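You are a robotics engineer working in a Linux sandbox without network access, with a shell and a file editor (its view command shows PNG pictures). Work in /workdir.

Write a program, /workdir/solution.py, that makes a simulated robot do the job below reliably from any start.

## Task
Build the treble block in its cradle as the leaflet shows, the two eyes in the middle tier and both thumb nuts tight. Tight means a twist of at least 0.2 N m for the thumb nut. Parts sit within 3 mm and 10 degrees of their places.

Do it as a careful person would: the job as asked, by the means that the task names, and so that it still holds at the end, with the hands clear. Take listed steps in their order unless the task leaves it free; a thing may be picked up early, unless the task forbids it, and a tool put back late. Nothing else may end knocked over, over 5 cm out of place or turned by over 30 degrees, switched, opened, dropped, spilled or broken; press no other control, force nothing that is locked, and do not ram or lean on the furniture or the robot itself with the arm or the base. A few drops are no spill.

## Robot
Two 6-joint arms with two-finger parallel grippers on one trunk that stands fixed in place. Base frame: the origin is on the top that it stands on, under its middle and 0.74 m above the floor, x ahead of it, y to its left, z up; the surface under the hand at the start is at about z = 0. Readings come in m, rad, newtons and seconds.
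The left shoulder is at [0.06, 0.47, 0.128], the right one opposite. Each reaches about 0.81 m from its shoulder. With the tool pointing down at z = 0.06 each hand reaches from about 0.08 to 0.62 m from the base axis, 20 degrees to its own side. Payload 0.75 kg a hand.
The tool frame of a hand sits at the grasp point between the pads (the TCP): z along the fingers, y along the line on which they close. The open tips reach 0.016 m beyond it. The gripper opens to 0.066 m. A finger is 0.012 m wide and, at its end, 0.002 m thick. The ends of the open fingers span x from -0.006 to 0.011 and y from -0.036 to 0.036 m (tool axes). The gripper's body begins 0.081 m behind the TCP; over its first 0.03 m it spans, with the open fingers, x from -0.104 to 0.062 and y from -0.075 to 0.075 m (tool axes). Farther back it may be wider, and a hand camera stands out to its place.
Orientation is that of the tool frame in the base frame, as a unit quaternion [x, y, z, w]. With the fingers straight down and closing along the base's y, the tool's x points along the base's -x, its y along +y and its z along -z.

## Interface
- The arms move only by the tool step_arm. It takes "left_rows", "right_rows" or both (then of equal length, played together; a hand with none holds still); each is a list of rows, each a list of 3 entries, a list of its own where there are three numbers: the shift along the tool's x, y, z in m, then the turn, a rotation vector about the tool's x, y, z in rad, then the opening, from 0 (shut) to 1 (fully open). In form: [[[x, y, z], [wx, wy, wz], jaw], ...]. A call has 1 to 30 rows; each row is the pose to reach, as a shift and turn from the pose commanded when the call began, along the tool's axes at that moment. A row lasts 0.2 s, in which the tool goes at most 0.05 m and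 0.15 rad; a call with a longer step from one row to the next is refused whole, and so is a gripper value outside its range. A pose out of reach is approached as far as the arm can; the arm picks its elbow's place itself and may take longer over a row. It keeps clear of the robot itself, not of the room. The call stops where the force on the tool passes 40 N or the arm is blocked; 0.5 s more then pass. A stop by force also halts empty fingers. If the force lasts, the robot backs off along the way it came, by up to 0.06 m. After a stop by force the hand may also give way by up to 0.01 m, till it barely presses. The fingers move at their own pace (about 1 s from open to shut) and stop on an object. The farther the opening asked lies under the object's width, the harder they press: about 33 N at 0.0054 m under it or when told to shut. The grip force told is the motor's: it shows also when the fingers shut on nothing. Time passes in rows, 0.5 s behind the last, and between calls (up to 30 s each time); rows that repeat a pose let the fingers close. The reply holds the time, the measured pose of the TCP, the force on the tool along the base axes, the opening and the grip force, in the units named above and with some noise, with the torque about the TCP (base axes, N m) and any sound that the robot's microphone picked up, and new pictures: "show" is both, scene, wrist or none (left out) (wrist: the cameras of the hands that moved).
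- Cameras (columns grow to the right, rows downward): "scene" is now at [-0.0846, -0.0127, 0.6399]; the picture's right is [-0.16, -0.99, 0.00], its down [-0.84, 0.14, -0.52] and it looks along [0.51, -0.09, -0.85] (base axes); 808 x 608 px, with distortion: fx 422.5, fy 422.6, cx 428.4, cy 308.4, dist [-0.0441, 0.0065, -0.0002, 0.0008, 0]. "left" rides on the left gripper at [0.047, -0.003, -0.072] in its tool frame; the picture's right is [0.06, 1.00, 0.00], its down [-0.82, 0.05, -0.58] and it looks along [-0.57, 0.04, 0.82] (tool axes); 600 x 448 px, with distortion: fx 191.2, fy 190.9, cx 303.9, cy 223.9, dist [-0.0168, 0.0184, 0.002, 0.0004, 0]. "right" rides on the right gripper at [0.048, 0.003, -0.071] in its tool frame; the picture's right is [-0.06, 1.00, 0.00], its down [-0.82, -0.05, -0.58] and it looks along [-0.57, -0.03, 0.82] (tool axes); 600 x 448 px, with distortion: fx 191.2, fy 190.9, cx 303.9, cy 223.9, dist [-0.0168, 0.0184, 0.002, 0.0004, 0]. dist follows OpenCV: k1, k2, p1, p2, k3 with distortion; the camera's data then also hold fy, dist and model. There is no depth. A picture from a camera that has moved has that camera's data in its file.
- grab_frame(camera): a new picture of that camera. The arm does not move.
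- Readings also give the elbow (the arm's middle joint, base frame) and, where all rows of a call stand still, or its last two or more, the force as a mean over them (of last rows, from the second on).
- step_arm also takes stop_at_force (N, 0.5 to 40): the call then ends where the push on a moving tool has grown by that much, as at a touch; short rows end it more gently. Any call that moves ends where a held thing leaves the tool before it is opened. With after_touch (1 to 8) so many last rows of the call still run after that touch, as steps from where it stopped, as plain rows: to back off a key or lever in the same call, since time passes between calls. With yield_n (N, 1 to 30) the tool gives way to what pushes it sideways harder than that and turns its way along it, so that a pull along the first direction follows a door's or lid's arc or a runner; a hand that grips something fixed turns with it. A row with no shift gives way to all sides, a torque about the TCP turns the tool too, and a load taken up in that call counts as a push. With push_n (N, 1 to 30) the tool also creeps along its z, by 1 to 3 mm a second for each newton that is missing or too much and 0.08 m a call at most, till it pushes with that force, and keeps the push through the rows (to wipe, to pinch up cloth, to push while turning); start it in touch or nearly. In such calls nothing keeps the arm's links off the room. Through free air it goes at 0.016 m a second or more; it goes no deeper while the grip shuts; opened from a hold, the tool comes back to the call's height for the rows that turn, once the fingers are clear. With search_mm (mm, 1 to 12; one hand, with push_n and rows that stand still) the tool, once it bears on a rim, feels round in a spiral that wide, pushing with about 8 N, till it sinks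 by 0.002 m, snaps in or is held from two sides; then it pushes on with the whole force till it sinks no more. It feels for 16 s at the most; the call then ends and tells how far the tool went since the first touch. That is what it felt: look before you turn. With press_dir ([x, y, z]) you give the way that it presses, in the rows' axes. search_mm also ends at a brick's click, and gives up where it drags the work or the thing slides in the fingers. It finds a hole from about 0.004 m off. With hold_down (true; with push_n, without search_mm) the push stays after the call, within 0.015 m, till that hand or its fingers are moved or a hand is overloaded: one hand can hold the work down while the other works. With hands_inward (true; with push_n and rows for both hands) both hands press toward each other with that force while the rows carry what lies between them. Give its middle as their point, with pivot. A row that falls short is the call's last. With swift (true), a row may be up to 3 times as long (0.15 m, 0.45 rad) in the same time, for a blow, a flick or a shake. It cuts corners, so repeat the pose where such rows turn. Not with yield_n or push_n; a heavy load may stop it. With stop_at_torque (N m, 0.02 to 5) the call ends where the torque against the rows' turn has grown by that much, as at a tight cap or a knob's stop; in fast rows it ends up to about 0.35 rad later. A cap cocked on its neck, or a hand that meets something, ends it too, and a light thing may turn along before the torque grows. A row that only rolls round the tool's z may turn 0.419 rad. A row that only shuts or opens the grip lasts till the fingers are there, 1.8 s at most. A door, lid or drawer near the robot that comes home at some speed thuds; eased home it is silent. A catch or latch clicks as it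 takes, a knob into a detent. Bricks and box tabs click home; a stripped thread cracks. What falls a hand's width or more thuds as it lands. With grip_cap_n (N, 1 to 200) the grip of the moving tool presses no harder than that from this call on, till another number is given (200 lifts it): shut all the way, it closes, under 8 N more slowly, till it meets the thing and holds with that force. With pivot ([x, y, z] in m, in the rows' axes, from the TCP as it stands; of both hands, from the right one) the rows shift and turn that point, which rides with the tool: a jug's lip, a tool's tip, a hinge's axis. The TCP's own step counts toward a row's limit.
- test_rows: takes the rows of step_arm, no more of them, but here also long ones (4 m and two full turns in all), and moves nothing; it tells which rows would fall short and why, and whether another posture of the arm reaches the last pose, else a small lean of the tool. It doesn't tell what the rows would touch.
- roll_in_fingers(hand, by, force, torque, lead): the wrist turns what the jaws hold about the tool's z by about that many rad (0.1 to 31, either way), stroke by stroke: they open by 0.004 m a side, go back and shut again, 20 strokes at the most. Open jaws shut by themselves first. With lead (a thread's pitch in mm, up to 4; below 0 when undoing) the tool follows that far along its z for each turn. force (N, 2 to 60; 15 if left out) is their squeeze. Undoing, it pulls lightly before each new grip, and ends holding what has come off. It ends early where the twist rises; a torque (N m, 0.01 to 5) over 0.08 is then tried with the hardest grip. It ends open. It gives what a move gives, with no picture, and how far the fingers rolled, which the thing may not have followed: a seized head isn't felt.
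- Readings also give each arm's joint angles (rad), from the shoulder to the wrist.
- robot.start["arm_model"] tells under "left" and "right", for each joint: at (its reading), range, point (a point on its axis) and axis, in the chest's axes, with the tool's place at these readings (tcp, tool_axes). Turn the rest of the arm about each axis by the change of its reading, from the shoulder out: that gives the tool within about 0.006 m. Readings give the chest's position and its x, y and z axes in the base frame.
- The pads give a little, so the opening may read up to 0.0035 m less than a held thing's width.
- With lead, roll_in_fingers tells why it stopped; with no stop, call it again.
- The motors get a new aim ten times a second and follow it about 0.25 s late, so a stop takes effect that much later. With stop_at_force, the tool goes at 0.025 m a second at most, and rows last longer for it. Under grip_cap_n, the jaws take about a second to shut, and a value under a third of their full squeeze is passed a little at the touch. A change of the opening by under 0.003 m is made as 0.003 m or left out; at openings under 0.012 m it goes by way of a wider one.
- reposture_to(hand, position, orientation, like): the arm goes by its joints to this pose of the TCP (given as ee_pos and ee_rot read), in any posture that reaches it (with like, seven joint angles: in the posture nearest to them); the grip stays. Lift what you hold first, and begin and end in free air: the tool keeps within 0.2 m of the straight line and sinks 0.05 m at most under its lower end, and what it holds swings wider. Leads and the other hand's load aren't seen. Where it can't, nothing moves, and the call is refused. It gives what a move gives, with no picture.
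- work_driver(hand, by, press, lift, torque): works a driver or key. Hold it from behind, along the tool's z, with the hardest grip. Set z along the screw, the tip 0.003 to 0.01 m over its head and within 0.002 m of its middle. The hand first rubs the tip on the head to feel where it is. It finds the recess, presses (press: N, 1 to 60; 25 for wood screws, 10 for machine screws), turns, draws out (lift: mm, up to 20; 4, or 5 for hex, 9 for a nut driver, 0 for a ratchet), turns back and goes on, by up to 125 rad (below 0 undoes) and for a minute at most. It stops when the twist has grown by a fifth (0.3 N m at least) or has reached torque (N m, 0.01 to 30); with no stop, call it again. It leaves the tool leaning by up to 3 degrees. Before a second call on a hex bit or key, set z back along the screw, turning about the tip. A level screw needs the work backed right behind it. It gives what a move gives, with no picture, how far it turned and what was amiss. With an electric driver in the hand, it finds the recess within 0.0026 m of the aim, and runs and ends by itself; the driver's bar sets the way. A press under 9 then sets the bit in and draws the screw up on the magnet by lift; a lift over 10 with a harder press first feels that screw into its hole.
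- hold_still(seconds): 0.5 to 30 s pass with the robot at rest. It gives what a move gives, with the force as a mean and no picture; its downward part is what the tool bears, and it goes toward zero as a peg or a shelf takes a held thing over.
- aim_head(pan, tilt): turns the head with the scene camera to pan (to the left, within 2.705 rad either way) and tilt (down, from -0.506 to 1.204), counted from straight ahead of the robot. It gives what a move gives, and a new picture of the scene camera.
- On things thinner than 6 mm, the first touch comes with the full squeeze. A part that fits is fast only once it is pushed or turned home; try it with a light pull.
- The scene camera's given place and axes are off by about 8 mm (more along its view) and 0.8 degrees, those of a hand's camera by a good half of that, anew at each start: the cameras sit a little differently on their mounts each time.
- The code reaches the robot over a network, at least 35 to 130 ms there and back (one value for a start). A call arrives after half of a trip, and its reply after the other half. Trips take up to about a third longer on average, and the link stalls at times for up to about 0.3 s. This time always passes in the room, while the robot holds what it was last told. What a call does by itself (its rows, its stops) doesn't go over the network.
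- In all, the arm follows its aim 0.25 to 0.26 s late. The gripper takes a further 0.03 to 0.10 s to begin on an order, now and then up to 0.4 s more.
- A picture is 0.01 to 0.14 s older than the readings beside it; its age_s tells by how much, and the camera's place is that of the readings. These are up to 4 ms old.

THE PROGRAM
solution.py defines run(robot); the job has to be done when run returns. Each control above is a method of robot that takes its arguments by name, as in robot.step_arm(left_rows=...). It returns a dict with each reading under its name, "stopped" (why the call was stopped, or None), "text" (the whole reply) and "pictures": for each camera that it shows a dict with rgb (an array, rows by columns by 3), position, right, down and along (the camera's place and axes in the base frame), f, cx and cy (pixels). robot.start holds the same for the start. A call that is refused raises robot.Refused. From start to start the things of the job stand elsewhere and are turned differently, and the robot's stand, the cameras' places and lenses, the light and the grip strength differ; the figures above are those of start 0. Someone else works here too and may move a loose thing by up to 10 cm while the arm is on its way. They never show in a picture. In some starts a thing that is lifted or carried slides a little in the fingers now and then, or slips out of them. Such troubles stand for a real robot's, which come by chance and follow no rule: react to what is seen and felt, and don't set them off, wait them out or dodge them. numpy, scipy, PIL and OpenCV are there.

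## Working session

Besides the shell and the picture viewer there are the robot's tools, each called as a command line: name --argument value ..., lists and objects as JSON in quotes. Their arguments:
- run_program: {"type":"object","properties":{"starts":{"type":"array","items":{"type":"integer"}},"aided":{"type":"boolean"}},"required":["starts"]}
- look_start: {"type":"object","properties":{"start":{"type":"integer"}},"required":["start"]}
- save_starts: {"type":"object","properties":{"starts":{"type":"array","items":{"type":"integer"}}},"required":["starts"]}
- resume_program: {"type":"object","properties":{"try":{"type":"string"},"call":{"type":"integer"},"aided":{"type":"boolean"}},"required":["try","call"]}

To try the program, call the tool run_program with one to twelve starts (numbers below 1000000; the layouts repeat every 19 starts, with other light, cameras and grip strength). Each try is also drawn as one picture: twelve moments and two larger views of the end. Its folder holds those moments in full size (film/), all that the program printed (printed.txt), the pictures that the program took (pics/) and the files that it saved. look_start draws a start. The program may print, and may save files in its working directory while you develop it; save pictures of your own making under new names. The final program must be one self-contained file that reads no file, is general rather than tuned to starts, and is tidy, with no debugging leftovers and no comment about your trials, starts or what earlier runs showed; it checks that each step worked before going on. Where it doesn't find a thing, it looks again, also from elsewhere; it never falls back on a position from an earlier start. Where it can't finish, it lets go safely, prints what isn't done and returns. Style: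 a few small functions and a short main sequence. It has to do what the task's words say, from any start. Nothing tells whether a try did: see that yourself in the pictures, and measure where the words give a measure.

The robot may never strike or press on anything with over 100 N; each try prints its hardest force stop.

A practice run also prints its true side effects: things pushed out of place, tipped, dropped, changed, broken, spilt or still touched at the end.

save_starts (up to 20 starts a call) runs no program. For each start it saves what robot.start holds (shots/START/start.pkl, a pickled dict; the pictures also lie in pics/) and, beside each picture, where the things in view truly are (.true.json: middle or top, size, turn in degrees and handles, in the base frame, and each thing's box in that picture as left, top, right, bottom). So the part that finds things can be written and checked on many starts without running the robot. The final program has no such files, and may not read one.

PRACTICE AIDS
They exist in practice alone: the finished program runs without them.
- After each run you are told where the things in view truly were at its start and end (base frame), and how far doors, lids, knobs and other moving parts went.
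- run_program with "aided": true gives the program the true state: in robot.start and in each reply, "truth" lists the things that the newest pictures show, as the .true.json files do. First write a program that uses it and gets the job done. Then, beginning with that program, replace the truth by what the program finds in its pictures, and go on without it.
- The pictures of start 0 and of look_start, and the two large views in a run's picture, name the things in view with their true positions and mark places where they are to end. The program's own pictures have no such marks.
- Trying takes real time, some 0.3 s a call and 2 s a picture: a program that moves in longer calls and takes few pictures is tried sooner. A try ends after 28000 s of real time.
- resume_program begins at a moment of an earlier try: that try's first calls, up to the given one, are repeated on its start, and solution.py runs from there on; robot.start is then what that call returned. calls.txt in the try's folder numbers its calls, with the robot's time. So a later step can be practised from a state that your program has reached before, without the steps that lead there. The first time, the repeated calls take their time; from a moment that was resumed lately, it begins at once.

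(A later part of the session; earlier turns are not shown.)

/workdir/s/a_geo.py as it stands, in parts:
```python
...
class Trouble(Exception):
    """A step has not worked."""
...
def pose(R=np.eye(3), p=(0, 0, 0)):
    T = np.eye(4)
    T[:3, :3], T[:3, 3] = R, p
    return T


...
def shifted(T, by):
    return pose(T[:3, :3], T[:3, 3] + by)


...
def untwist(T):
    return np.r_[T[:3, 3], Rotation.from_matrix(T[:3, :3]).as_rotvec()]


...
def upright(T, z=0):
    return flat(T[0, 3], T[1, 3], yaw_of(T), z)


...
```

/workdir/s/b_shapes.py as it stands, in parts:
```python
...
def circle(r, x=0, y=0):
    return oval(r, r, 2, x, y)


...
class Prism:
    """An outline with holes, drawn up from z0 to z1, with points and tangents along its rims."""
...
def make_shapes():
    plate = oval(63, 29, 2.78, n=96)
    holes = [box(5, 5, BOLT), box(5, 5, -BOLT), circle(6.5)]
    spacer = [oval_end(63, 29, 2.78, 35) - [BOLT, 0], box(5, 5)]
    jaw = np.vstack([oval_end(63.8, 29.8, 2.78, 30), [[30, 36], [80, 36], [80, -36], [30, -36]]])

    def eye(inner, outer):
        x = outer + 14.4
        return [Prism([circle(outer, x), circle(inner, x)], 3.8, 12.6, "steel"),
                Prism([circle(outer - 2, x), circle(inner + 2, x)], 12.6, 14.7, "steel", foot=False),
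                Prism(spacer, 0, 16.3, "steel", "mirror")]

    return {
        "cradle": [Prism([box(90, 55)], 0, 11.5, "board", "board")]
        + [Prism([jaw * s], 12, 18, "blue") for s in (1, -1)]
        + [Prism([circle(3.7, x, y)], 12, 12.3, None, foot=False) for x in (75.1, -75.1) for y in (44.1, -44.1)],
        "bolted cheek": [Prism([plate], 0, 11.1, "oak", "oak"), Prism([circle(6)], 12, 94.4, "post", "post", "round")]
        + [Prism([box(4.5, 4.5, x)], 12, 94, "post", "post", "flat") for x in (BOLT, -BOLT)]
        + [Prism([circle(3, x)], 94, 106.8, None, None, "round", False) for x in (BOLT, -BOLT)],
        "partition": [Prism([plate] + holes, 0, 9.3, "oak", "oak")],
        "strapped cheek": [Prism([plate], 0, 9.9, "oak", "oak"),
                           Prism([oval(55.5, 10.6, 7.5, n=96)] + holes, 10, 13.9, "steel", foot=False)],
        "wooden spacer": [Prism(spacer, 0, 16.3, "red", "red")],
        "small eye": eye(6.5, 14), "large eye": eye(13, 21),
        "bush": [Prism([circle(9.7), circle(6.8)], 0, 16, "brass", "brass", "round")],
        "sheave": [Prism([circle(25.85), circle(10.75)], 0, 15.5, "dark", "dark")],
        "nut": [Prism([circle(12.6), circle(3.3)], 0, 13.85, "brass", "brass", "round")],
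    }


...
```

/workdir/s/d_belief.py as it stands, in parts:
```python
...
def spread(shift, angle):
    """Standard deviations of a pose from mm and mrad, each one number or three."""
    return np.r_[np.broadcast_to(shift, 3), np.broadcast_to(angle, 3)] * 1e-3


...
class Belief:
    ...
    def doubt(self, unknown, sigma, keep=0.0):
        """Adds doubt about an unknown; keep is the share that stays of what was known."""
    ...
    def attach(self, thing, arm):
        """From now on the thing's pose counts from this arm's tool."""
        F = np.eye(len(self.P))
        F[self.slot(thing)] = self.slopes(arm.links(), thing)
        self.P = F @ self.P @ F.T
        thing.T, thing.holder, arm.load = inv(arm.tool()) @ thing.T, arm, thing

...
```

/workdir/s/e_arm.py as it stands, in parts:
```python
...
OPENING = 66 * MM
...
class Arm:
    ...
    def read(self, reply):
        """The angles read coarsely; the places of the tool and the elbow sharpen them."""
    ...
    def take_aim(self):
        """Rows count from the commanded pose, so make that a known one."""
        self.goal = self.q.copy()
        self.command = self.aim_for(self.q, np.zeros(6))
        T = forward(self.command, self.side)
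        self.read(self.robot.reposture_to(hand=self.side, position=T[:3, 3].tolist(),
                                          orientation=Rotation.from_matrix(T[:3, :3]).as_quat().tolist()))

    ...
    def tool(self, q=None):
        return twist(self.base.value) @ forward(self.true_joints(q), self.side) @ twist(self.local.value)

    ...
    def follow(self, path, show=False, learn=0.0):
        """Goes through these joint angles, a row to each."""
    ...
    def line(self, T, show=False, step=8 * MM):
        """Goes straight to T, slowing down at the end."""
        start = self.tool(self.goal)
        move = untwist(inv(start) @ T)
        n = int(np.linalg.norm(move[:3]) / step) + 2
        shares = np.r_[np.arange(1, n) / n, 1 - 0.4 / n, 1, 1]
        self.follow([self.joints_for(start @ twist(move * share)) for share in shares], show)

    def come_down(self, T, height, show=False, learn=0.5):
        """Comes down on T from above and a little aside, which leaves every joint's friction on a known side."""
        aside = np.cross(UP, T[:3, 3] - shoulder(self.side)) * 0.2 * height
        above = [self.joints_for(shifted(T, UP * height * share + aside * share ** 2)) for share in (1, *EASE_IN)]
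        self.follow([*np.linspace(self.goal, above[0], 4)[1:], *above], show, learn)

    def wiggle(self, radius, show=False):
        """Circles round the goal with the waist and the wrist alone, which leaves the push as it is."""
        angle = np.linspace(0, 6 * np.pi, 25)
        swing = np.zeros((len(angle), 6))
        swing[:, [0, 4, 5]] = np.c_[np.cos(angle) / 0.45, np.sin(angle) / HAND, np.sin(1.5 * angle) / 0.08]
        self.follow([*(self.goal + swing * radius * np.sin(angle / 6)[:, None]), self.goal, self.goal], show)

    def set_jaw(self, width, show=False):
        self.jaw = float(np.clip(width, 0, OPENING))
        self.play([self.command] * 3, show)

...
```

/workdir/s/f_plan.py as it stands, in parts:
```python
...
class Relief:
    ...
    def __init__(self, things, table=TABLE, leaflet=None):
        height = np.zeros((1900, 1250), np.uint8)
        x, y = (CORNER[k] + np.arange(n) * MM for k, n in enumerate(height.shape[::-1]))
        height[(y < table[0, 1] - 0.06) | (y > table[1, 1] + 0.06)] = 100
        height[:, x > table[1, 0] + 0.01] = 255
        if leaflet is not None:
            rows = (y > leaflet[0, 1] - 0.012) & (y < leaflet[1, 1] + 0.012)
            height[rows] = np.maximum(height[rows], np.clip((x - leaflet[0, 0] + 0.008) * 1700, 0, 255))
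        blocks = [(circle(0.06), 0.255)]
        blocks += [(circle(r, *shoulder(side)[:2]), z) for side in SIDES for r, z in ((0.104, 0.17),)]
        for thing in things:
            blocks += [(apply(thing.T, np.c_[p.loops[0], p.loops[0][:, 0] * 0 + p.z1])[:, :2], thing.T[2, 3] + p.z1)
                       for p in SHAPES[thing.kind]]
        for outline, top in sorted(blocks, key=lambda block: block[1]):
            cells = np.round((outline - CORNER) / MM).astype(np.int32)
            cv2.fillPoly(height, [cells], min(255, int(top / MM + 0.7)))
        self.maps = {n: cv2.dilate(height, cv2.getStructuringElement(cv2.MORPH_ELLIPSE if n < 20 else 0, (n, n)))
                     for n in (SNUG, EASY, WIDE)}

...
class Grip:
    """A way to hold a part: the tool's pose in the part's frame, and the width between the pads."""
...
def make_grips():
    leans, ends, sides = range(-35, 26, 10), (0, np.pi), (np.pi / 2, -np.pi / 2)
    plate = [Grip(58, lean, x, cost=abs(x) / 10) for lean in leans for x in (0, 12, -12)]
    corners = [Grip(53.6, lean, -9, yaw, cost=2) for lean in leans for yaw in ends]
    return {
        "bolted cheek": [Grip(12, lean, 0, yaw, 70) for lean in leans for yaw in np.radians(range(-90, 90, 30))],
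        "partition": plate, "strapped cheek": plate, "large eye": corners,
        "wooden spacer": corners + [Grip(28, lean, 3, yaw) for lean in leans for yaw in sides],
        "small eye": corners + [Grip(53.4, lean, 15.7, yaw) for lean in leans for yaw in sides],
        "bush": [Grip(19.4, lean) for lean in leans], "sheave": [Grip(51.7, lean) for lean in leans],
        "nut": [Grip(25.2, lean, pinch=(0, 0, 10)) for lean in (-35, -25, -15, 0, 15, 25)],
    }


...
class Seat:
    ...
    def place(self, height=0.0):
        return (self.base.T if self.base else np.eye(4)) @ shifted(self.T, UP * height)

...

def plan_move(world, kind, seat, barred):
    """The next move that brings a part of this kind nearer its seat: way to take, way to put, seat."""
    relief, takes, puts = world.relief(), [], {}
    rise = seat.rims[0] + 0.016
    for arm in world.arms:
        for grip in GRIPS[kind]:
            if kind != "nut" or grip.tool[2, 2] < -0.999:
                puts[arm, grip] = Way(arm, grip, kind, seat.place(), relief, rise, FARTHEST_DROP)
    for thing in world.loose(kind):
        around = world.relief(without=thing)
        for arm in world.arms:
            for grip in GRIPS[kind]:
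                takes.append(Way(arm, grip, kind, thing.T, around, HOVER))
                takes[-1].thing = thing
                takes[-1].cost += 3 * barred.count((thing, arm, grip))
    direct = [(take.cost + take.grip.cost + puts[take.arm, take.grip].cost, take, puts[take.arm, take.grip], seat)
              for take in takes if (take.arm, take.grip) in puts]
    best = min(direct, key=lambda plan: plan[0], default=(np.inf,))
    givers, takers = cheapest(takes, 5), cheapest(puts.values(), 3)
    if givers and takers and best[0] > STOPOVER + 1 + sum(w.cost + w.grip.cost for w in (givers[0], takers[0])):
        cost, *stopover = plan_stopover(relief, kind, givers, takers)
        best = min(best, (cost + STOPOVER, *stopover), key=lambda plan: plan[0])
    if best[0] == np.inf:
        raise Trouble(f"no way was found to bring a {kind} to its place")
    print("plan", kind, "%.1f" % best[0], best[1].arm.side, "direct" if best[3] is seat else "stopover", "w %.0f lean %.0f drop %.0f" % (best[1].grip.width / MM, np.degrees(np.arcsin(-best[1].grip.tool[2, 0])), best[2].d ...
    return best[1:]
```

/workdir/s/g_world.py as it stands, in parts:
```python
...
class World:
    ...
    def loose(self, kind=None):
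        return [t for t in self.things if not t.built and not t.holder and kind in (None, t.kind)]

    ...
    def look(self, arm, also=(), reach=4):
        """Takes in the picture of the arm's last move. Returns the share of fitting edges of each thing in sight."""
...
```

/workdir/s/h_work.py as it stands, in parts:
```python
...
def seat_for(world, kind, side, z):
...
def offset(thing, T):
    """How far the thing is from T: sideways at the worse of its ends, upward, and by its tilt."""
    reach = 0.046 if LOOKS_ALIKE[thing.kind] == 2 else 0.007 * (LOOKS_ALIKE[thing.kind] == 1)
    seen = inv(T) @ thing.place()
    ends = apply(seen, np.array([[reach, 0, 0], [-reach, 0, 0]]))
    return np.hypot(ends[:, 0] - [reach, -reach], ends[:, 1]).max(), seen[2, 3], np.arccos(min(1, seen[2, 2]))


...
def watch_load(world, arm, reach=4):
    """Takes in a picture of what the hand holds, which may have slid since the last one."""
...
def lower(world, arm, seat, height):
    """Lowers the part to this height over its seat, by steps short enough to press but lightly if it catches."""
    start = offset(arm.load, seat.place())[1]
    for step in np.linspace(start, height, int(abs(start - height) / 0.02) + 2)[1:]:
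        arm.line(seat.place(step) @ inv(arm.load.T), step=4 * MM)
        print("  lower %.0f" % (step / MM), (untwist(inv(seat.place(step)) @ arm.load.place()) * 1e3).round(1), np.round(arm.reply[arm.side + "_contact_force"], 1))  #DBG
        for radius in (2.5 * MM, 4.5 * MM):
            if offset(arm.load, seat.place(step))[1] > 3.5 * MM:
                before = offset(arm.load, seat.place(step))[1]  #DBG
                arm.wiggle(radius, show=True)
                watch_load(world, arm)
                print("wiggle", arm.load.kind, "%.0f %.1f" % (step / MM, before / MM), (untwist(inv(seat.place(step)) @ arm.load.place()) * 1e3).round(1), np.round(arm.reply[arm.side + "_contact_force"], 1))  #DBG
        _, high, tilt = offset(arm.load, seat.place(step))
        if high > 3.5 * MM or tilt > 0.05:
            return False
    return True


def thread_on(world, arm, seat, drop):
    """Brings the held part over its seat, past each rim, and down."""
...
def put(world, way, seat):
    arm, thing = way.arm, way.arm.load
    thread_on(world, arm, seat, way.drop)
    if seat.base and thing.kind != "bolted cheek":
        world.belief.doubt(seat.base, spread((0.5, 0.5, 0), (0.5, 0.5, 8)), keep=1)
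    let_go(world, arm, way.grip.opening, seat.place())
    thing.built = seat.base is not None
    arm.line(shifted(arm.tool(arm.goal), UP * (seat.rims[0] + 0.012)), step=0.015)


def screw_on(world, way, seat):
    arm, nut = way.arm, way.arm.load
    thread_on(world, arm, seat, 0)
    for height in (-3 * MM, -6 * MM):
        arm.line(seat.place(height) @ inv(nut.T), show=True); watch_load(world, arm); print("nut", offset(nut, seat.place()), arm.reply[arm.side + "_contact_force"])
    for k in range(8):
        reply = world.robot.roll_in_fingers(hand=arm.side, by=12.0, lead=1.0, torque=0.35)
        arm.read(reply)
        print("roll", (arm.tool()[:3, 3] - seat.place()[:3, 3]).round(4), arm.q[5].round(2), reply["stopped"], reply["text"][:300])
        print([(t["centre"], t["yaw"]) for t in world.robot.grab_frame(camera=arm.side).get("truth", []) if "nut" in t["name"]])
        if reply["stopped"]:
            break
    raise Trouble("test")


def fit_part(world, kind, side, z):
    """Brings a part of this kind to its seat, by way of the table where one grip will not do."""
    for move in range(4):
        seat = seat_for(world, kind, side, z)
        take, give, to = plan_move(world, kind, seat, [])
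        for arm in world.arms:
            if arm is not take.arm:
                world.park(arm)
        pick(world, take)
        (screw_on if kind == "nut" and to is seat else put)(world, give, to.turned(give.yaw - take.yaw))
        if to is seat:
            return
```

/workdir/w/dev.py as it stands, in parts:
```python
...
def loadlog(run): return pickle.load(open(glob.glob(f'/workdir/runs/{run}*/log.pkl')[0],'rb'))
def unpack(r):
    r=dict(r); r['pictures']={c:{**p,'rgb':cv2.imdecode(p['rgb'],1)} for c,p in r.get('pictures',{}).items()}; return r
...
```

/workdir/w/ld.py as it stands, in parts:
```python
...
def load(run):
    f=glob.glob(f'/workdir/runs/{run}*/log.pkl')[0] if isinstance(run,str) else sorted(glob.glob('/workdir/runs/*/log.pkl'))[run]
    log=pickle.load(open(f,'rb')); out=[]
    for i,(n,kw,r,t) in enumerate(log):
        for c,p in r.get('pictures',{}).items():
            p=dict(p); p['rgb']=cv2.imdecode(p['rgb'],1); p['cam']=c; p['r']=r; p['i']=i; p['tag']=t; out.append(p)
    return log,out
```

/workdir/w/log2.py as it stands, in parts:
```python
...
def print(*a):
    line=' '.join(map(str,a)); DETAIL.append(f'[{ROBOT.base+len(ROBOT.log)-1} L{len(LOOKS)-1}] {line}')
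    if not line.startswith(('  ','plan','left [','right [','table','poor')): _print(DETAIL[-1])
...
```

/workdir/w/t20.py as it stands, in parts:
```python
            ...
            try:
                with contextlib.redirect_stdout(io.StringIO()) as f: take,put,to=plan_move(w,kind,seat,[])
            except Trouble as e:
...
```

```bash
cd /workdir && python3 - <<'P'
import re
def sub(f,a,b):
    s=open(f).read(); assert s.count(a)==1,(f,a,s.count(a)); open(f,'w').write(s.replace(a,b))
sub('s/b_shapes.py','''"nut": [Prism([circle(12.6), circle(3.3)], 0, 13.85, "brass", "brass", "round")],''','''"nut": [Prism([circle(12.5), circle(3.6)], 3.6, 13.3, "brass", "brass", "round")],''')
sub('s/f_plan.py','Grip(25.2, lean, pinch=(0, 0, 10))','Grip(25.2, lean, z=2.5, pinch=(0, 0, 10))')
sub('s/e_arm.py','''    def wiggle(self''','''    def settle(self):
        """Brings back the joints that have crept past their goal."""
        self.way = np.where(self.way * (self.q - self.goal) > 0.005, -self.way, self.way)
        self.follow([self.goal] * 3)

    def wiggle(self''')
sub('s/h_work.py','''        for radius in (2.5 * MM, 4.5 * MM):
''','''        if offset(arm.load, seat.place(step))[1] > 2.5 * MM:
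            arm.settle()
            print("  settle", (untwist(inv(seat.place(step)) @ arm.load.place()) * 1e3).round(1), np.round(arm.reply[arm.side + "_contact_force"], 1))  #DBG
        for radius in (2.5 * MM, 4.5 * MM):
''')
sub('s/h_work.py','''    thing.built = seat.base is not None
''','''    thing.built = seat.base is not None
    if not thing.built:
        thing.T = upright(thing.T)
        world.belief.doubt(thing, LYING)
''')
P
grep -n "nut" runs/023_start12/detail.txt | tail -20; tail -30 runs/023_start12/detail.txt; cat w/dev.py; tail -5 runs/023_start12/calls.txt; head -3 runs/023_start12/calls.txt
```

```text
205:[361 L123]   STEP 16 nut
206:[361 L123] plan nut 3.0 right stopover w 25 lean -0 drop 0 take 0.2 put 0.2 [ 0.39 -0.13]
211:[370 L127] slid? nut 0.62 0.49 [ -2.5  -0.1   4.5  -1.4 -39.8   0. ]
216:[376 L131] plan nut 3.2 right stopover w 25 lean -0 drop 0 take 0.4 put 0.3 [ 0.24 -0.37]
224:[390 L137] TROUBLE no way was found to bring a nut to its place
[348 L117]   pick [1.  0.2 1. ] share 0.83
[349 L117]   width 57.3 of 58.0 33.0
[350 L118]   in hand [-1.1  0.2 -0.6 -2.7 -0.9 -3.6]
[353 L120]   line 30 [ 0.1  0.6 -0.6 -1.1 -2.8 -1.3] 0.82
[354 L120]   lower 16 [ 0.3 -0.2  0.4  0.9  0.8 -1.1] [ 2.2 -2.1  5.8]
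[355 L121]   line 17 [ 1.  -1.   0.9 -0.3  1.8  0.3] 0.85
[356 L122]   line 17 [-0.1  0.1 -3.5 -4.2  6.5  0.8] 0.83
[357 L122]   lower 3 [-0.1 -0.  -1.1 -2.5  3.1  2. ] [ 3.9 -5.9  5.4]
[358 L122]   lower 0 [ 0.6  0.1  0.4 -1.3 -0.2  1.4] [ 4.2 -8.2  9.8]
[360 L123]   put [ 0.5  0.1  0.3  0.6 -4.8  0.6] share 0.89
[361 L123]   STEP 16 nut
[361 L123] plan nut 3.0 right stopover w 25 lean -0 drop 0 take 0.2 put 0.2 [ 0.39 -0.13]
[366 L124]   pick [0.3 0.  1.7] share 0.75
[367 L125]   pick [0.3 1.2 2.7] share 0.62
[368 L126]   pick [ 0.7  0.1 -0.4] share 0.62
[369 L126]   width 24.4 of 25.2 33.1
[370 L127] slid? nut 0.62 0.49 [ -2.5  -0.1   4.5  -1.4 -39.8   0. ]
[370 L128]   in hand [  1.6   2.3  -3.9  29.4 -26.1   1.1]
[372 L130]   line 4 [ 0.2 -0.4 -0.8  2.3 -2.6  1.4] 0.60
[373 L130]   lower 0 [-0.4 -1.3  0.1  2.8  0.2 -1.2] [ 0.6 -0.5  3.5]
[375 L131]   put [ -0.8  -0.2  -3.9   6.8 -11.9   0. ] share 0.67
[376 L131] plan nut 3.2 right stopover w 25 lean -0 drop 0 take 0.4 put 0.3 [ 0.24 -0.37]
[379 L132]   pick [-0.9 -0.8  1.1] share 0.80
[380 L133]   pick [ 0.7  0.3 -0.4] share 0.65
[381 L133]   width 24.2 of 25.2 33.2
[382 L134]   in hand [-0.4 -0.1  0.4 -2.6  2.6  1.7]
[386 L136]   line 4 [-0.1  0.8  1.  -2.6  2.1  1.9] 0.64
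[387 L136]   lower 0 [-0.4  0.1  0.4 -3.2  1.3  3.5] [0.5 6.2 5.2]
[389 L137]   put [ 0.4  0.1 -1.9 -7.8 -3.7 -0. ] share 0.74
[390 L137] TROUBLE no way was found to bring a nut to its place
import sys,glob,pickle,json,time; sys.path.insert(0,'/workdir/w')
from plot import *
def _src(upto='z'): return ''.join(open(f).read() for f in sorted(glob.glob('/workdir/s/[a-z]_*.py')) if f.split('/')[-1][0]<=upto)
exec(compile(_src(),'src','exec')); open('/workdir/w/src','w').write(_src())
np.set_printoptions(precision=3, suppress=True, linewidth=170)
NAME={'block partition':'partition','block sheave':'sheave','sheave bush':'bush','large eye spacer':'large eye','small eye spacer':'small eye','thumb nut':'nut'}
OFF={'wooden spacer':3,'large eye':22.7,'small eye':15.7}
def truth(tr): return [(NAME.get(t['name'],t['name']),flat(*t['centre'][:2],np.radians(t['yaw']),t['foot_top_z'][0])@flat(-OFF.get(NAME.get(t['name'],t['name']),0)*MM)) for t in tr]
def draw(v,bodies,scale=2,box=None,col=(255,0,255),gamma=1):
    x0,y0,x1,y1=box or (0,0,v.rgb.shape[1],v.rgb.shape[0])
    im=v.rgb[y0:y1,x0:x1,::-1].copy(); im[v.free[y0:y1,x0:x1]==0,0]+=25
    im=cv2.resize((np.clip(im/255,0,1)**gamma*255).astype(np.uint8),None,fx=scale,fy=scale,interpolation=cv2.INTER_CUBIC)
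    for i,(k,T) in enumerate(bodies):
        e=visible_edges(v,k,T,bodies[:i]+bodies[i+1:])
        for u in (v.pixels(apply(T,e[:,:3]))-[x0,y0]+.5)*scale-.5: cv2.circle(im,tuple(np.round(u*8).astype(int)),5,col,-1,cv2.LINE_AA,3)
    return im
def loadlog(run): return pickle.load(open(glob.glob(f'/workdir/runs/{run}*/log.pkl')[0],'rb'))
def unpack(r):
    r=dict(r); r['pictures']={c:{**p,'rgb':cv2.imdecode(p['rgb'],1)} for c,p in r.get('pictures',{}).items()}; return r
class Replay:
    class Refused(Exception): pass
    def __init__(s,run): s.log=loadlog(run); s.start=unpack(s.log[0][2]); s.i=0
    def __getattr__(s,name):
        def call(**kw):
            want=kw.get('show','none')!='none'
            s.i+=1
            if s.i>=len(s.log): raise StopIteration
            while name=='step_arm' and want and not s.log[s.i][2]['pictures'] and len(s.log[s.i][1].get('left_rows',s.log[s.i][1].get('right_rows',[])))==30: s.i+=1
            assert s.log[s.i][0]==name,(s.i,name,s.log[s.i][0])
            return unpack(s.log[s.i][2])
        return call
386 1357.3 s step_arm
387 1359.0 s step_arm
388 1360.3 s step_arm
389 1362.1 s step_arm
390 1363.6 s step_arm
1 0.9 s reposture_to
2 1.7 s reposture_to
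3 8.3 s step_arm
```

```bash
cd /workdir && python3 - <<'P'
def sub(f,a,b):
    s=open(f).read(); assert s.count(a)==1,(f,a,s.count(a)); open(f,'w').write(s.replace(a,b))
sub('s/f_plan.py','''def plan_move(world, kind, seat, barred):
    """The next move that brings a part of this kind nearer its seat: way to take, way to put, seat."""
    relief, takes, puts = world.relief(), [], {}
''','''def plan_move(world, things, seat, barred):
    """The next move that brings one of these like things nearer the seat: way to take, way to put, seat."""
    kind, relief, takes, puts = things[0].kind, world.relief(), [], {}
''')
sub('s/f_plan.py','for thing in world.loose(kind):','for thing in things:')
sub('s/h_work.py','''    for move in range(4):
        seat = seat_for(world, kind, side, z)
        take, give, to = plan_move(world, kind, seat, [])
''','''    things = world.loose(kind)
    for move in range(4):
        seat = seat_for(world, kind, side, z)
        take, give, to = plan_move(world, things, seat, [])
        things = [take.thing]
''')
sub('w/t20.py','plan_move(w,kind,seat,[])','plan_move(w,[take.thing] if n else w.loose(kind),seat,[])')
s=open('s/h_work.py').read()
a=s.index('def screw_on'); b=s.index('def fit_part')
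s=s[:a]+'''def screw_on(world, way, seat):
    arm, nut = way.arm, way.arm.load
    def truth():
        print([(t["centre"], t["yaw"], t.get("foot_top_z")) for t in world.robot.grab_frame(camera=arm.side).get("truth", []) if "nut" in t["name"] and t["centre"][2] > 0.05])
    thread_on(world, arm, seat, 0)
    truth()
    for height in (-2 * MM, -4 * MM):
        arm.line(seat.place(height) @ inv(nut.T), show=True); watch_load(world, arm); print("nut", offset(nut, seat.place()), arm.reply[arm.side + "_contact_force"])
        truth()
    print(arm.q, arm.command, seat.place()[:3, 3])
    for k in range(8):
        reply = world.robot.roll_in_fingers(hand=arm.side, by=12.0, lead=1.0, torque=0.35)
        arm.read(reply)
        print("roll", (arm.tool()[:3, 3] - seat.place()[:3, 3]).round(4), arm.q.round(3), reply["stopped"], reply["text"][:700 if k < 1 else 300])
        truth()
        if reply["stopped"]:
            break
    raise Trouble("test")


'''+s[b:]
open('s/h_work.py','w').write(s)
P
./mk from 023 16
```

```text
023_start12 call 361
```

resume_program --try "023_start12" --call 361 --aided true

```text
start 12: the program ran to its end; ended at 1446 s after 38 calls; force stops 0; side effects: block strapped is still touched; block nut is still touched; picture: runs/024_start12/film.png
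truly, at the start (base frame, m): bolted cheek middle [0.411, 0.312, 0.054], turned -59.0 degrees; wooden spacer middle [0.382, 0.135, 0.009], turned 63.0 degrees; wooden spacer middle [0.46, 0.127, 0.009], turned -17.0 degrees; sheave bush middle [0.123, -0.33, 0.008], turned 162.0 degrees; block sheave middle [0.424, -0.203, 0.008], turned 44.0 degrees; block partition middle [0.148, -0.051, 0.005], turned -136.0 degrees; large eye spacer middle [0.255, 0.265, 0.009], turned -91.0 degrees; small eye spacer middle [0.211, 0.483, 0.009], turned -100.0 degrees; sheave bush middle [0.258, -0.257, 0.008], turned -106.0 degrees; block sheave middle [0.447, -0.056, 0.008], turned 67.0 degrees; block partition middle [0.48, -0.305, 0.005], turned -158.0 degrees; wooden spacer middle [0.162, 0.059, 0.009], turned 71.0 degrees; wooden spacer middle [0.101, 0.314, 0.009], turned -4.0 degrees; sheave bush middle [0.381, 0.047, 0.008], turned 140.0 degrees; block sheave middle [0.269, -0.098, 0.008], turned 109.0 degrees; strapped cheek middle [0.175, 0.165, 0.007], turned 16.0 degrees
truly, at the end (base frame, m): bolted cheek middle [0.291, 0.029, 0.066], turned -90.0 degrees; wooden spacer middle [0.291, 0.078, 0.086], turned 90.0 degrees; wooden spacer middle [0.29, -0.02, 0.086], turned -90.0 degrees; block sheave middle [0.291, 0.029, 0.032], turned 73.0 degrees; block partition middle [0.291, 0.029, 0.046], turned -90.0 degrees; large eye spacer middle [0.29, -0.039, 0.059], turned -90.0 degrees; small eye spacer middle [0.291, 0.091, 0.059], turned 91.0 degrees; block sheave middle [0.29, 0.029, 0.086], turned 80.0 degrees; block partition middle [0.291, 0.029, 0.073], turned -90.0 degrees; wooden spacer middle [0.291, 0.078, 0.032], turned 90.0 degrees; wooden spacer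 middle [0.29, -0.019, 0.032], turned -90.0 degrees; block sheave middle [0.29, 0.029, 0.059], turned 126.0 degrees; strapped cheek middle [0.291, 0.029, 0.102], turned -90.0 degrees; thumb nut middle [0.243, -0.366, 0.007], turned -14.0 degrees; thumb nut middle [0.291, 0.075, 0.121], turned -133.0 degrees; treble block leaflet middle [0.604, 0.03, 0.133], turned -90.0 degrees
[393 L15] []
[394 L16] nut (np.float64(0.00020679263479869966), np.float64(-0.002691010519894954), np.float64(0.004886132542656526)) [2.7, -4.7, 4.6]
[395 L16] []
[396 L17] nut (np.float64(0.000305228726287415), np.float64(-0.004004949589372336), np.float64(0.005439956292878757)) [3.6, -5.2, 5.8]
[397 L17] []
[397 L17] [-1.047  0.361  1.383  0.032  1.416 -0.021] [-1.047  0.343  1.395  0.031  1.4   -0.026] [0.291 0.077 0.121]
[398 L17] roll [-0.003  0.002  0.002] [-1.055  0.376  1.405  0.043  1.401  3.063] the grip shut on nothing t: 1446.1
left_ee_pos: [0.2899, 0.0819, 0.1233]
left_ee_rot: [0.881, -0.472, -0.006, -0.029]
left_contact_force: [-4.0, 4.7, 5.9]
left_mean force: [-3.55, 4.39, 5.37]
left_wrist_torque: [0.05, 0.11, -0.16]
left_gripper_width: 0.026
left_grasp_force: 14.0
left_joint angles: [1.054, 0.375, 0.0, 1.405, -0.044, 1.4, -3.063]
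left_elbow: [0.1419, 0.3259, 0.3852]
right_ee_pos: [0.3412, -0.4993, 0.3158]
right_ee_rot: [0.051, 0.996, -0.002, 0.074]
right_contact_force: [0.4, 0.4, 0.7]
right_mean force: [0.29, -0.03, 0.12]
right_wrist_torque: [0.0, -0.02, 0.01]
right_gripper_width: 0.0335
right_grasp_force: 0.0
right_joint angles: [-0.106, -0.312, 0.0, 1.607, 0.003, 1.698, -0.003]
right_elbow: [0.0251,
[399 L17] []
[399 L17] TROUBLE test
real 293 cpu 5
```

```bash
cd /workdir && cat runs/024_start12/detail.txt | cut -c1-220 | head -60; python3 - <<'P'
import sys; sys.path.insert(0,'w')
from dev import *
lg=loadlog('024')
for i,(n,kw,r,_) in enumerate(lg):
    if i>=28: print(i,n,r.get('t'),r.get('left_gripper_width'),r.get('left_grasp_force'),r.get('left_ee_pos'),[ (t['name'],t['centre'],t['yaw']) for t in r.get('truth',[]) or [] if 'nut' in t['name']], len(r.get('truth',[]) or []))
print(lg[-2][2]['text'])
print({k:v for k,v in lg[-2][2].items() if k not in('text','pictures','truth') and not k.startswith('right')})
P
```

```text
[361 L-1]   STEP 16 nut
[361 L-1] plan nut 3.0 right stopover w 25 lean -0 drop 0 take 0.2 put 0.2 [ 0.39 -0.13]
[366 L0]   pick [0.2 0.2 1. ] share 0.82
[367 L1]   pick [0.5 0.9 3. ] share 0.72
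[368 L2]   pick [ 0.4 -0.2 -0.1] share 0.80
[369 L2]   width 24.4 of 25.2 32.5
[370 L3]   in hand [ 0.3  0.8  1.2 -1.2 -0.   1.7]
[373 L5]   line 4 [-0.1 -2.4 -0.9 -4.6  7.1 -1.1] 0.68
[374 L6]   line 4 [ 0.7 -0.4  0.7  2.  -2.2 -0.3] 0.76
[375 L6]   lower 0 [ 0.4 -0.7  0.7  2.5 -3.1  0. ] [-0.1  2.5  4.8]
[377 L7]   put [ 0.8 -0.2 -1.7  4.4  6.9  0. ] share 0.78
[378 L7] plan nut 0.5 left direct w 25 lean -0 drop 0 take 0.2 put 0.2 [0.16 0.  ]
[383 L8]   pick [1.9 1.1 0.9] share 0.60
[384 L9]   pick [-0.7 -1.1  2. ] share 0.74
[385 L10]   pick [-0.8 -0.2 -0.4] share 0.74
[386 L10]   width 24.6 of 25.2 32.4
[387 L11]   in hand [0.2 0.  0.6 1.7 2.9 2.1]
[389 L13]   line 4 [-1.3 -0.6 -0.2  2.6 -0.8 -1.9] 0.75
[390 L14]   line 4 [ 0.4  1.  -5.2  8.  -3.6 -0.2] 0.72
[391 L15]   line 4 [-0.3 -0.7 -0.6  5.5 -1.3 -1.6] 0.75
[392 L15]   lower 0 [-0.4 -0.5  0.7  4.2 -0.8 -1.7] [ 4.4 -3.8  4.8]
[393 L15] []
[394 L16] nut (np.float64(0.00020679263479869966), np.float64(-0.002691010519894954), np.float64(0.004886132542656526)) [2.7, -4.7, 4.6]
[395 L16] []
[396 L17] nut (np.float64(0.000305228726287415), np.float64(-0.004004949589372336), np.float64(0.005439956292878757)) [3.6, -5.2, 5.8]
[397 L17] []
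[397 L17] [-1.047  0.361  1.383  0.032  1.416 -0.021] [-1.047  0.343  1.395  0.031  1.4   -0.026] [0.291 0.077 0.121]
[398 L17] roll [-0.003  0.002  0.002] [-1.055  0.376  1.405  0.043  1.401  3.063] the grip shut on nothing t: 1446.1
left_ee_pos: [0.2899, 0.0819, 0.1233]
left_ee_rot: [0.881, -0.472, -0.006, -0.029]
left_contact_force: [-4.0, 4.7, 5.9]
left_mean force: [-3.55, 4.39, 5.37]
left_wrist_torque: [0.05, 0.11, -0.16]
left_gripper_width: 0.026
left_grasp_force: 14.0
left_joint angles: [1.054, 0.375, 0.0, 1.405, -0.044, 1.4, -3.063]
left_elbow: [0.1419, 0.3259, 0.3852]
right_ee_pos: [0.3412, -0.4993, 0.3158]
right_ee_rot: [0.051, 0.996, -0.002, 0.074]
right_contact_force: [0.4, 0.4, 0.7]
right_mean force: [0.29, -0.03, 0.12]
right_wrist_torque: [0.0, -0.02, 0.01]
right_gripper_width: 0.0335
right_grasp_force: 0.0
right_joint angles: [-0.106, -0.312, 0.0, 1.607, 0.003, 1.698, -0.003]
right_elbow: [0.0251,
[399 L17] []
[399 L17] TROUBLE test
28 step_arm 1367.2 0.0246 32.9 [0.2923, 0.0787, 0.144] [('thumb nut', [0.243, -0.366, 0.007], -14.0)] 16
29 step_arm 1370.7 0.0246 33.1 [0.2923, 0.0812, 0.1392] [('thumb nut', [0.243, -0.366, 0.007], -14.0)] 16
30 step_arm 1374.5 0.0246 32.8 [0.293, 0.0797, 0.1437] [('thumb nut', [0.243, -0.366, 0.007], -14.0)] 16
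31 step_arm 1376.2 0.0246 32.8 [0.2928, 0.0798, 0.141] [('thumb nut', [0.243, -0.366, 0.007], -14.0)] 16
32 grab_frame None None None None [('thumb nut', [0.243, -0.366, 0.007], -14.0)] 16
33 step_arm 1377.7 0.0246 33.4 [0.2926, 0.0803, 0.1376] [('thumb nut', [0.243, -0.366, 0.007], -14.0)] 16
34 grab_frame None None None None [('thumb nut', [0.243, -0.366, 0.007], -14.0)] 16
35 step_arm 1379.3 0.0246 32.7 [0.2925, 0.0804, 0.1363] [('thumb nut', [0.243, -0.366, 0.007], -14.0)] 16
36 grab_frame None None None None [('thumb nut', [0.243, -0.366, 0.007], -14.0)] 16
37 roll_in_fingers 1446.1 0.026 14.0 [0.2899, 0.0819, 0.1233] [('thumb nut', [0.243, -0.366, 0.007], -14.0)] 16
38 grab_frame None None None None [('thumb nut', [0.243, -0.366, 0.007], -14.0)] 16
t: 1446.1
left_ee_pos: [0.2899, 0.0819, 0.1233]
left_ee_rot: [0.881, -0.472, -0.006, -0.029]
left_contact_force: [-4.0, 4.7, 5.9]
left_mean force: [-3.55, 4.39, 5.37]
left_wrist_torque: [0.05, 0.11, -0.16]
left_gripper_width: 0.026
left_grasp_force: 14.0
left_joint angles: [1.054, 0.375, 0.0, 1.405, -0.044, 1.4, -3.063]
left_elbow: [0.1419, 0.3259, 0.3852]
right_ee_pos: [0.3412, -0.4993, 0.3158]
right_ee_rot: [0.051, 0.996, -0.002, 0.074]
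right_contact_force: [0.4, 0.4, 0.7]
right_mean force: [0.29, -0.03, 0.12]
right_wrist_torque: [0.0, -0.02, 0.01]
right_gripper_width: 0.0335
right_grasp_force: 0.0
right_joint angles: [-0.106, -0.312, 0.0, 1.607, 0.003, 1.698, -0.003]
right_elbow: [0.0251, -0.466, 0.432]
chest position: [0.0002, -0.0, 0.1282]
chest axes: [[1.0, 0.0, 0.0001], [0.0, 1.0, 0.0], [-0.0001, 0.0, 1.0]]
head pan, tilt: [0.002, 1.0]
fingers rolled: 4.241
strokes: 4
stopped: the grip shut on nothing
{'stopped': 'the grip shut on nothing', 't': 1446.1, 'left_ee_pos': [0.2899, 0.0819, 0.1233], 'left_ee_rot': [0.881, -0.472, -0.006, -0.029], 'left_contact_force': [-4.0, 4.7, 5.9], 'left_mean force': [-3.55, 4.39, 5.37], 'left_wrist_torque': [0.05, 0.11, -0.16], 'left_gripper_width': 0.026, 'left_grasp_force': 14.0, 'left_joint angles': [1.054, 0.375, 0.0, 1.405, -0.044, 1.4, -3.063], 'left_elbow': [0.1419, 0.3259, 0.3852], 'chest position': [0.0002, -0.0, 0.1282], 'chest axes': [[1.0, 0.0, 0.0001], [0.0, 1.0, 0.0], [-0.0001, 0.0, 1.0]], 'head pan, tilt': [0.002, 1.0], 'fingers rolled': 4.241, 'strokes': 4}
```

View /workdir/runs/024_start12/film.png

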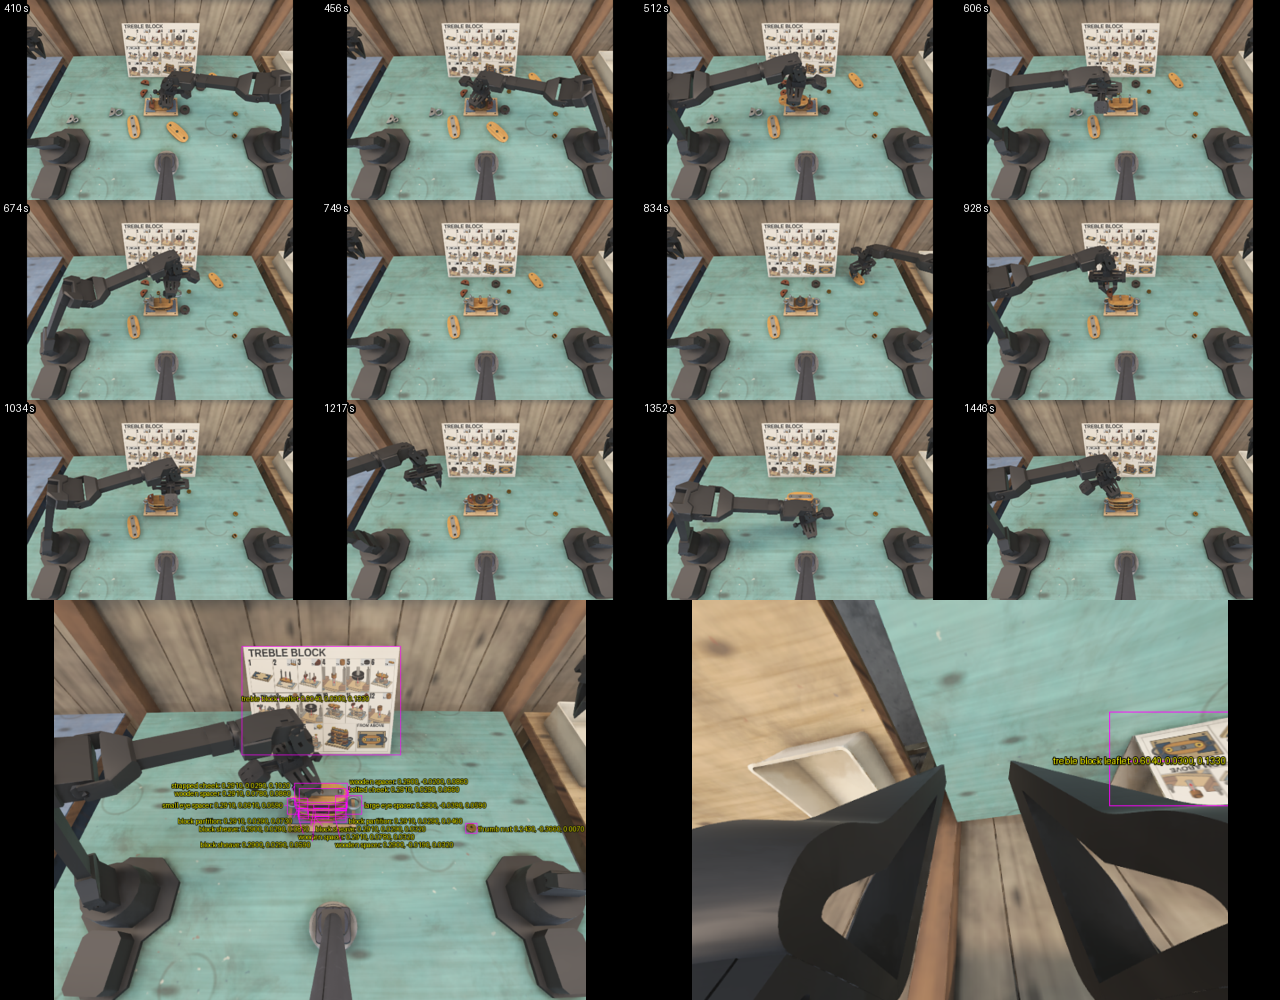

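```bash
cd /workdir && ls runs/024_start12 runs/024_start12/film runs/024_start12/pics | head -80; python3 - <<'P'
import sys; sys.path.insert(0,'w')
from dev import *
lg=loadlog('024')
ims=[]
for i in (30,32,36,38):
    r=unpack(lg[i][2]); im=r['pictures']['left']['rgb'][120:360,190:430,::-1]
    ims.append(cv2.resize(im,None,fx=2.5,fy=2.5,interpolation=cv2.INTER_CUBIC))
cv2.imwrite('w/a.png',np.vstack([np.hstack(ims[:2]),np.hstack(ims[2:])]))
P
```

```text
runs/024_start12:
calls.txt
detail.txt
film
film.png
log.pkl
looks.pkl
pics
printed.txt
solution.py
states.pkl

runs/024_start12/film:
00_410s.png
01_456s.png
02_512s.png
03_606s.png
04_674s.png
05_749s.png
06_834s.png
07_928s.png
08_1034s.png
09_1217s.png
10_1352s.png
11_1446s.png

runs/024_start12/pics:
424_right.json
424_right.png
425_right.json
425_right.png
426_right.json
426_right.png
428_right.json
428_right.png
430_right.json
430_right.png
431_right.json
431_right.png
432_right.json
432_right.png
435_right.json
435_right.png
441_left.json
441_left.png
442_left.json
442_left.png
444_left.json
444_left.png
446_left.json
446_left.png
447_left.json
447_left.png
448_left.json
448_left.png
449_left.json
449_left.png
450_left.json
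450_left.png
452_left.json
452_left.png
453_left.json
453_left.png
454_left.json
454_left.png
455_left.json
455_left.png
456_left.json
456_left.png
459_left.json
459_left.png
```

View /workdir/w/a.png

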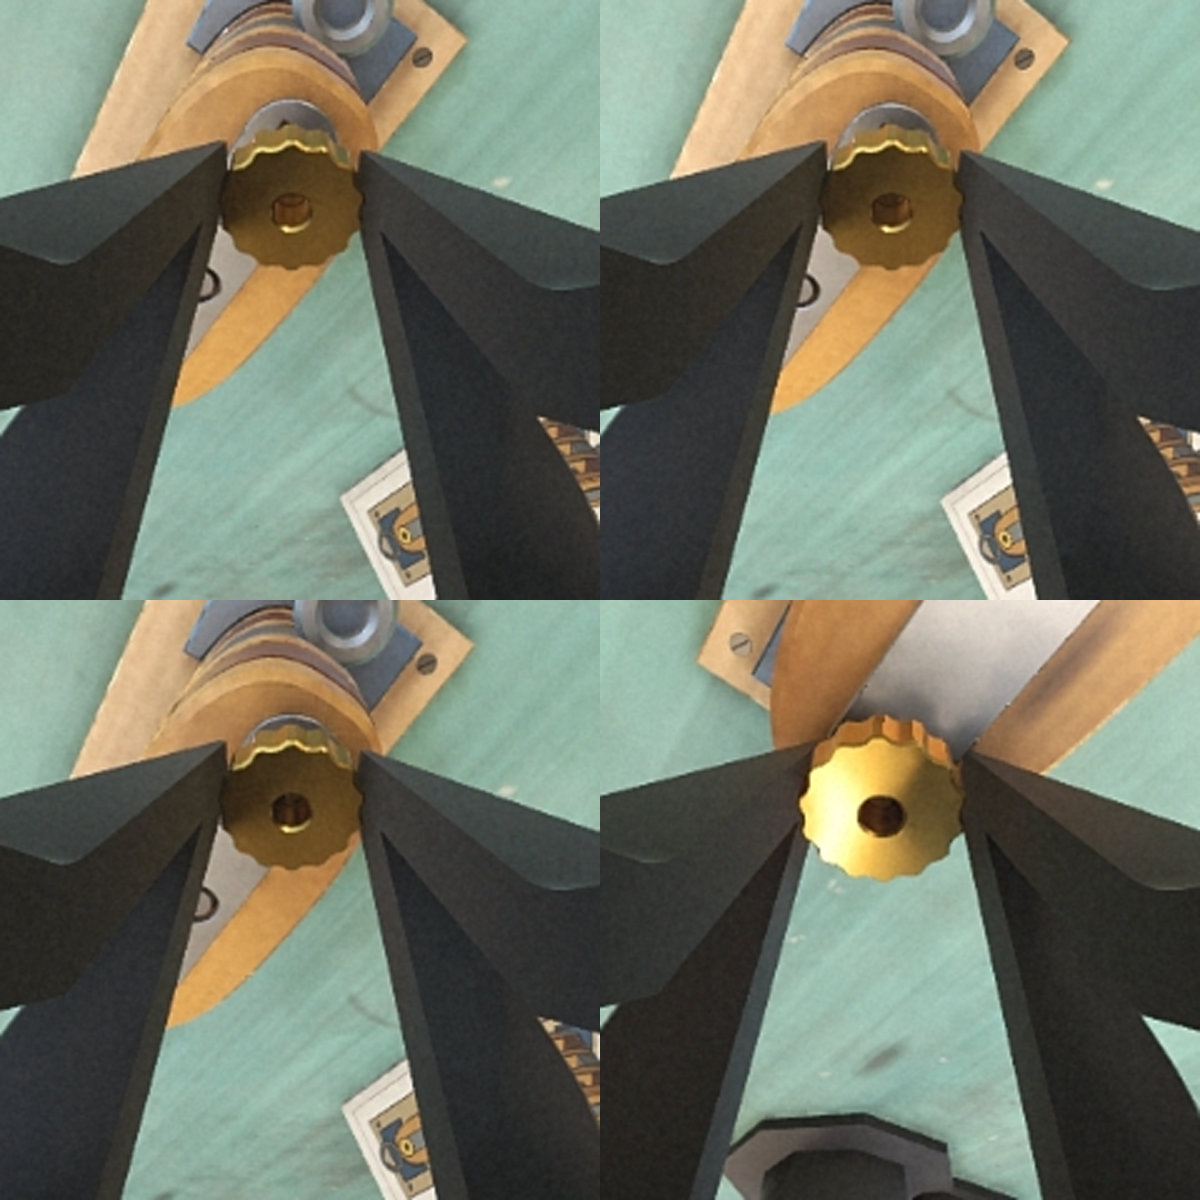

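```bash
cd /workdir && python3 - <<'P'
def sub(f,a,b):
    s=open(f).read(); assert s.count(a)==1,(f,a,s.count(a)); open(f,'w').write(s.replace(a,b))
sub('s/e_arm.py','''    def set_jaw(self''','''    def roll(self, angle, step, show=False, **options):
        """Turns the last joint alone to this angle. Returns why the robot stopped it early, if it did."""
        by = angle - self.command[5]
        turns = [*np.linspace(0, by, int(abs(by) / step) + 2)[1:].tolist(), by, by]
        rows = {self.side + "_rows": [[[0, 0, 0], [0, 0, float(t)], self.jaw / OPENING] for t in turns]}
        self.read(self.robot.step_arm(**rows, **options, show="wrist" if show else "none"))
        self.command, self.goal = np.r_[self.command[:5], angle], np.r_[self.goal[:5], angle]
        self.way[5] = np.sign(by)
        return self.reply["stopped"]

    def set_jaw(self''')
s=open('s/h_work.py').read()
a=s.index('def screw_on'); b=s.index('def fit_part')
s=s[:a]+'''def screw_on(world, way, seat):
    arm, nut = way.arm, way.arm.load
    def tell(what):
        r = arm.reply
        print(what, "t %.0f" % r["t"], "nut", (untwist(inv(seat.place()) @ nut.place()) * 1e3).round(1)[:5], "tcp", ((arm.tool()[:3, 3] - seat.place()[:3, 3]) / MM).round(1),
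              "q6 %.3f lag %.1f" % (arm.q[5], (arm.command[5] - arm.q[5]) * 1e3), "F", r[arm.side + "_contact_force"], "M", r[arm.side + "_wrist_torque"], "w %.1f" % (arm.width / MM), r["stopped"])
    thread_on(world, arm, seat, 0)
    for height in (-4 * MM, -7 * MM, -10 * MM):
        arm.line(seat.place(height) @ inv(nut.T), show=True); watch_load(world, arm); tell("down %.0f" % (height / MM))
    for k in range(10):
        stop = arm.roll(2.7, 0.22, stop_at_torque=0.25); tell("fore")
        if stop:
            print(arm.reply["text"][-300:])
            break
        T, height = nut.place(), arm.tool()[2, 3] - arm.tool(arm.goal)[2, 3]
        arm.line(shifted(arm.tool(arm.goal), UP * height))
        arm.set_jaw(way.grip.opening)
        nut.holder = arm.load = None; nut.T = T
        arm.roll(-2.7, 0.41, show=True)
        world.belief.doubt(nut, spread((1, 1, 2), (20, 20, 40)))
        share = world.look(arm).get(nut, 0); tell("back %.2f" % share)
        goal = nut.T[:3, 3] + UP * way.grip.tool[2, 3]
        arm.come_down(pose(arm.tool(arm.goal)[:3, :3], goal), 0.008); tell("at")
        arm.set_jaw(0)
        world.belief.attach(nut, arm)
        arm.line(shifted(arm.tool(arm.goal), -UP * 2 * MM))
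    arm.take_aim(); tell("aim")
    for k in range(10):
        arm.roll(arm.command[5] + 0.03, 0.03); tell("creep")
    raise Trouble("test")


'''+s[b:]
open('s/h_work.py','w').write(s)
P
./mk from 023 16
```

```text
023_start12 call 361
```

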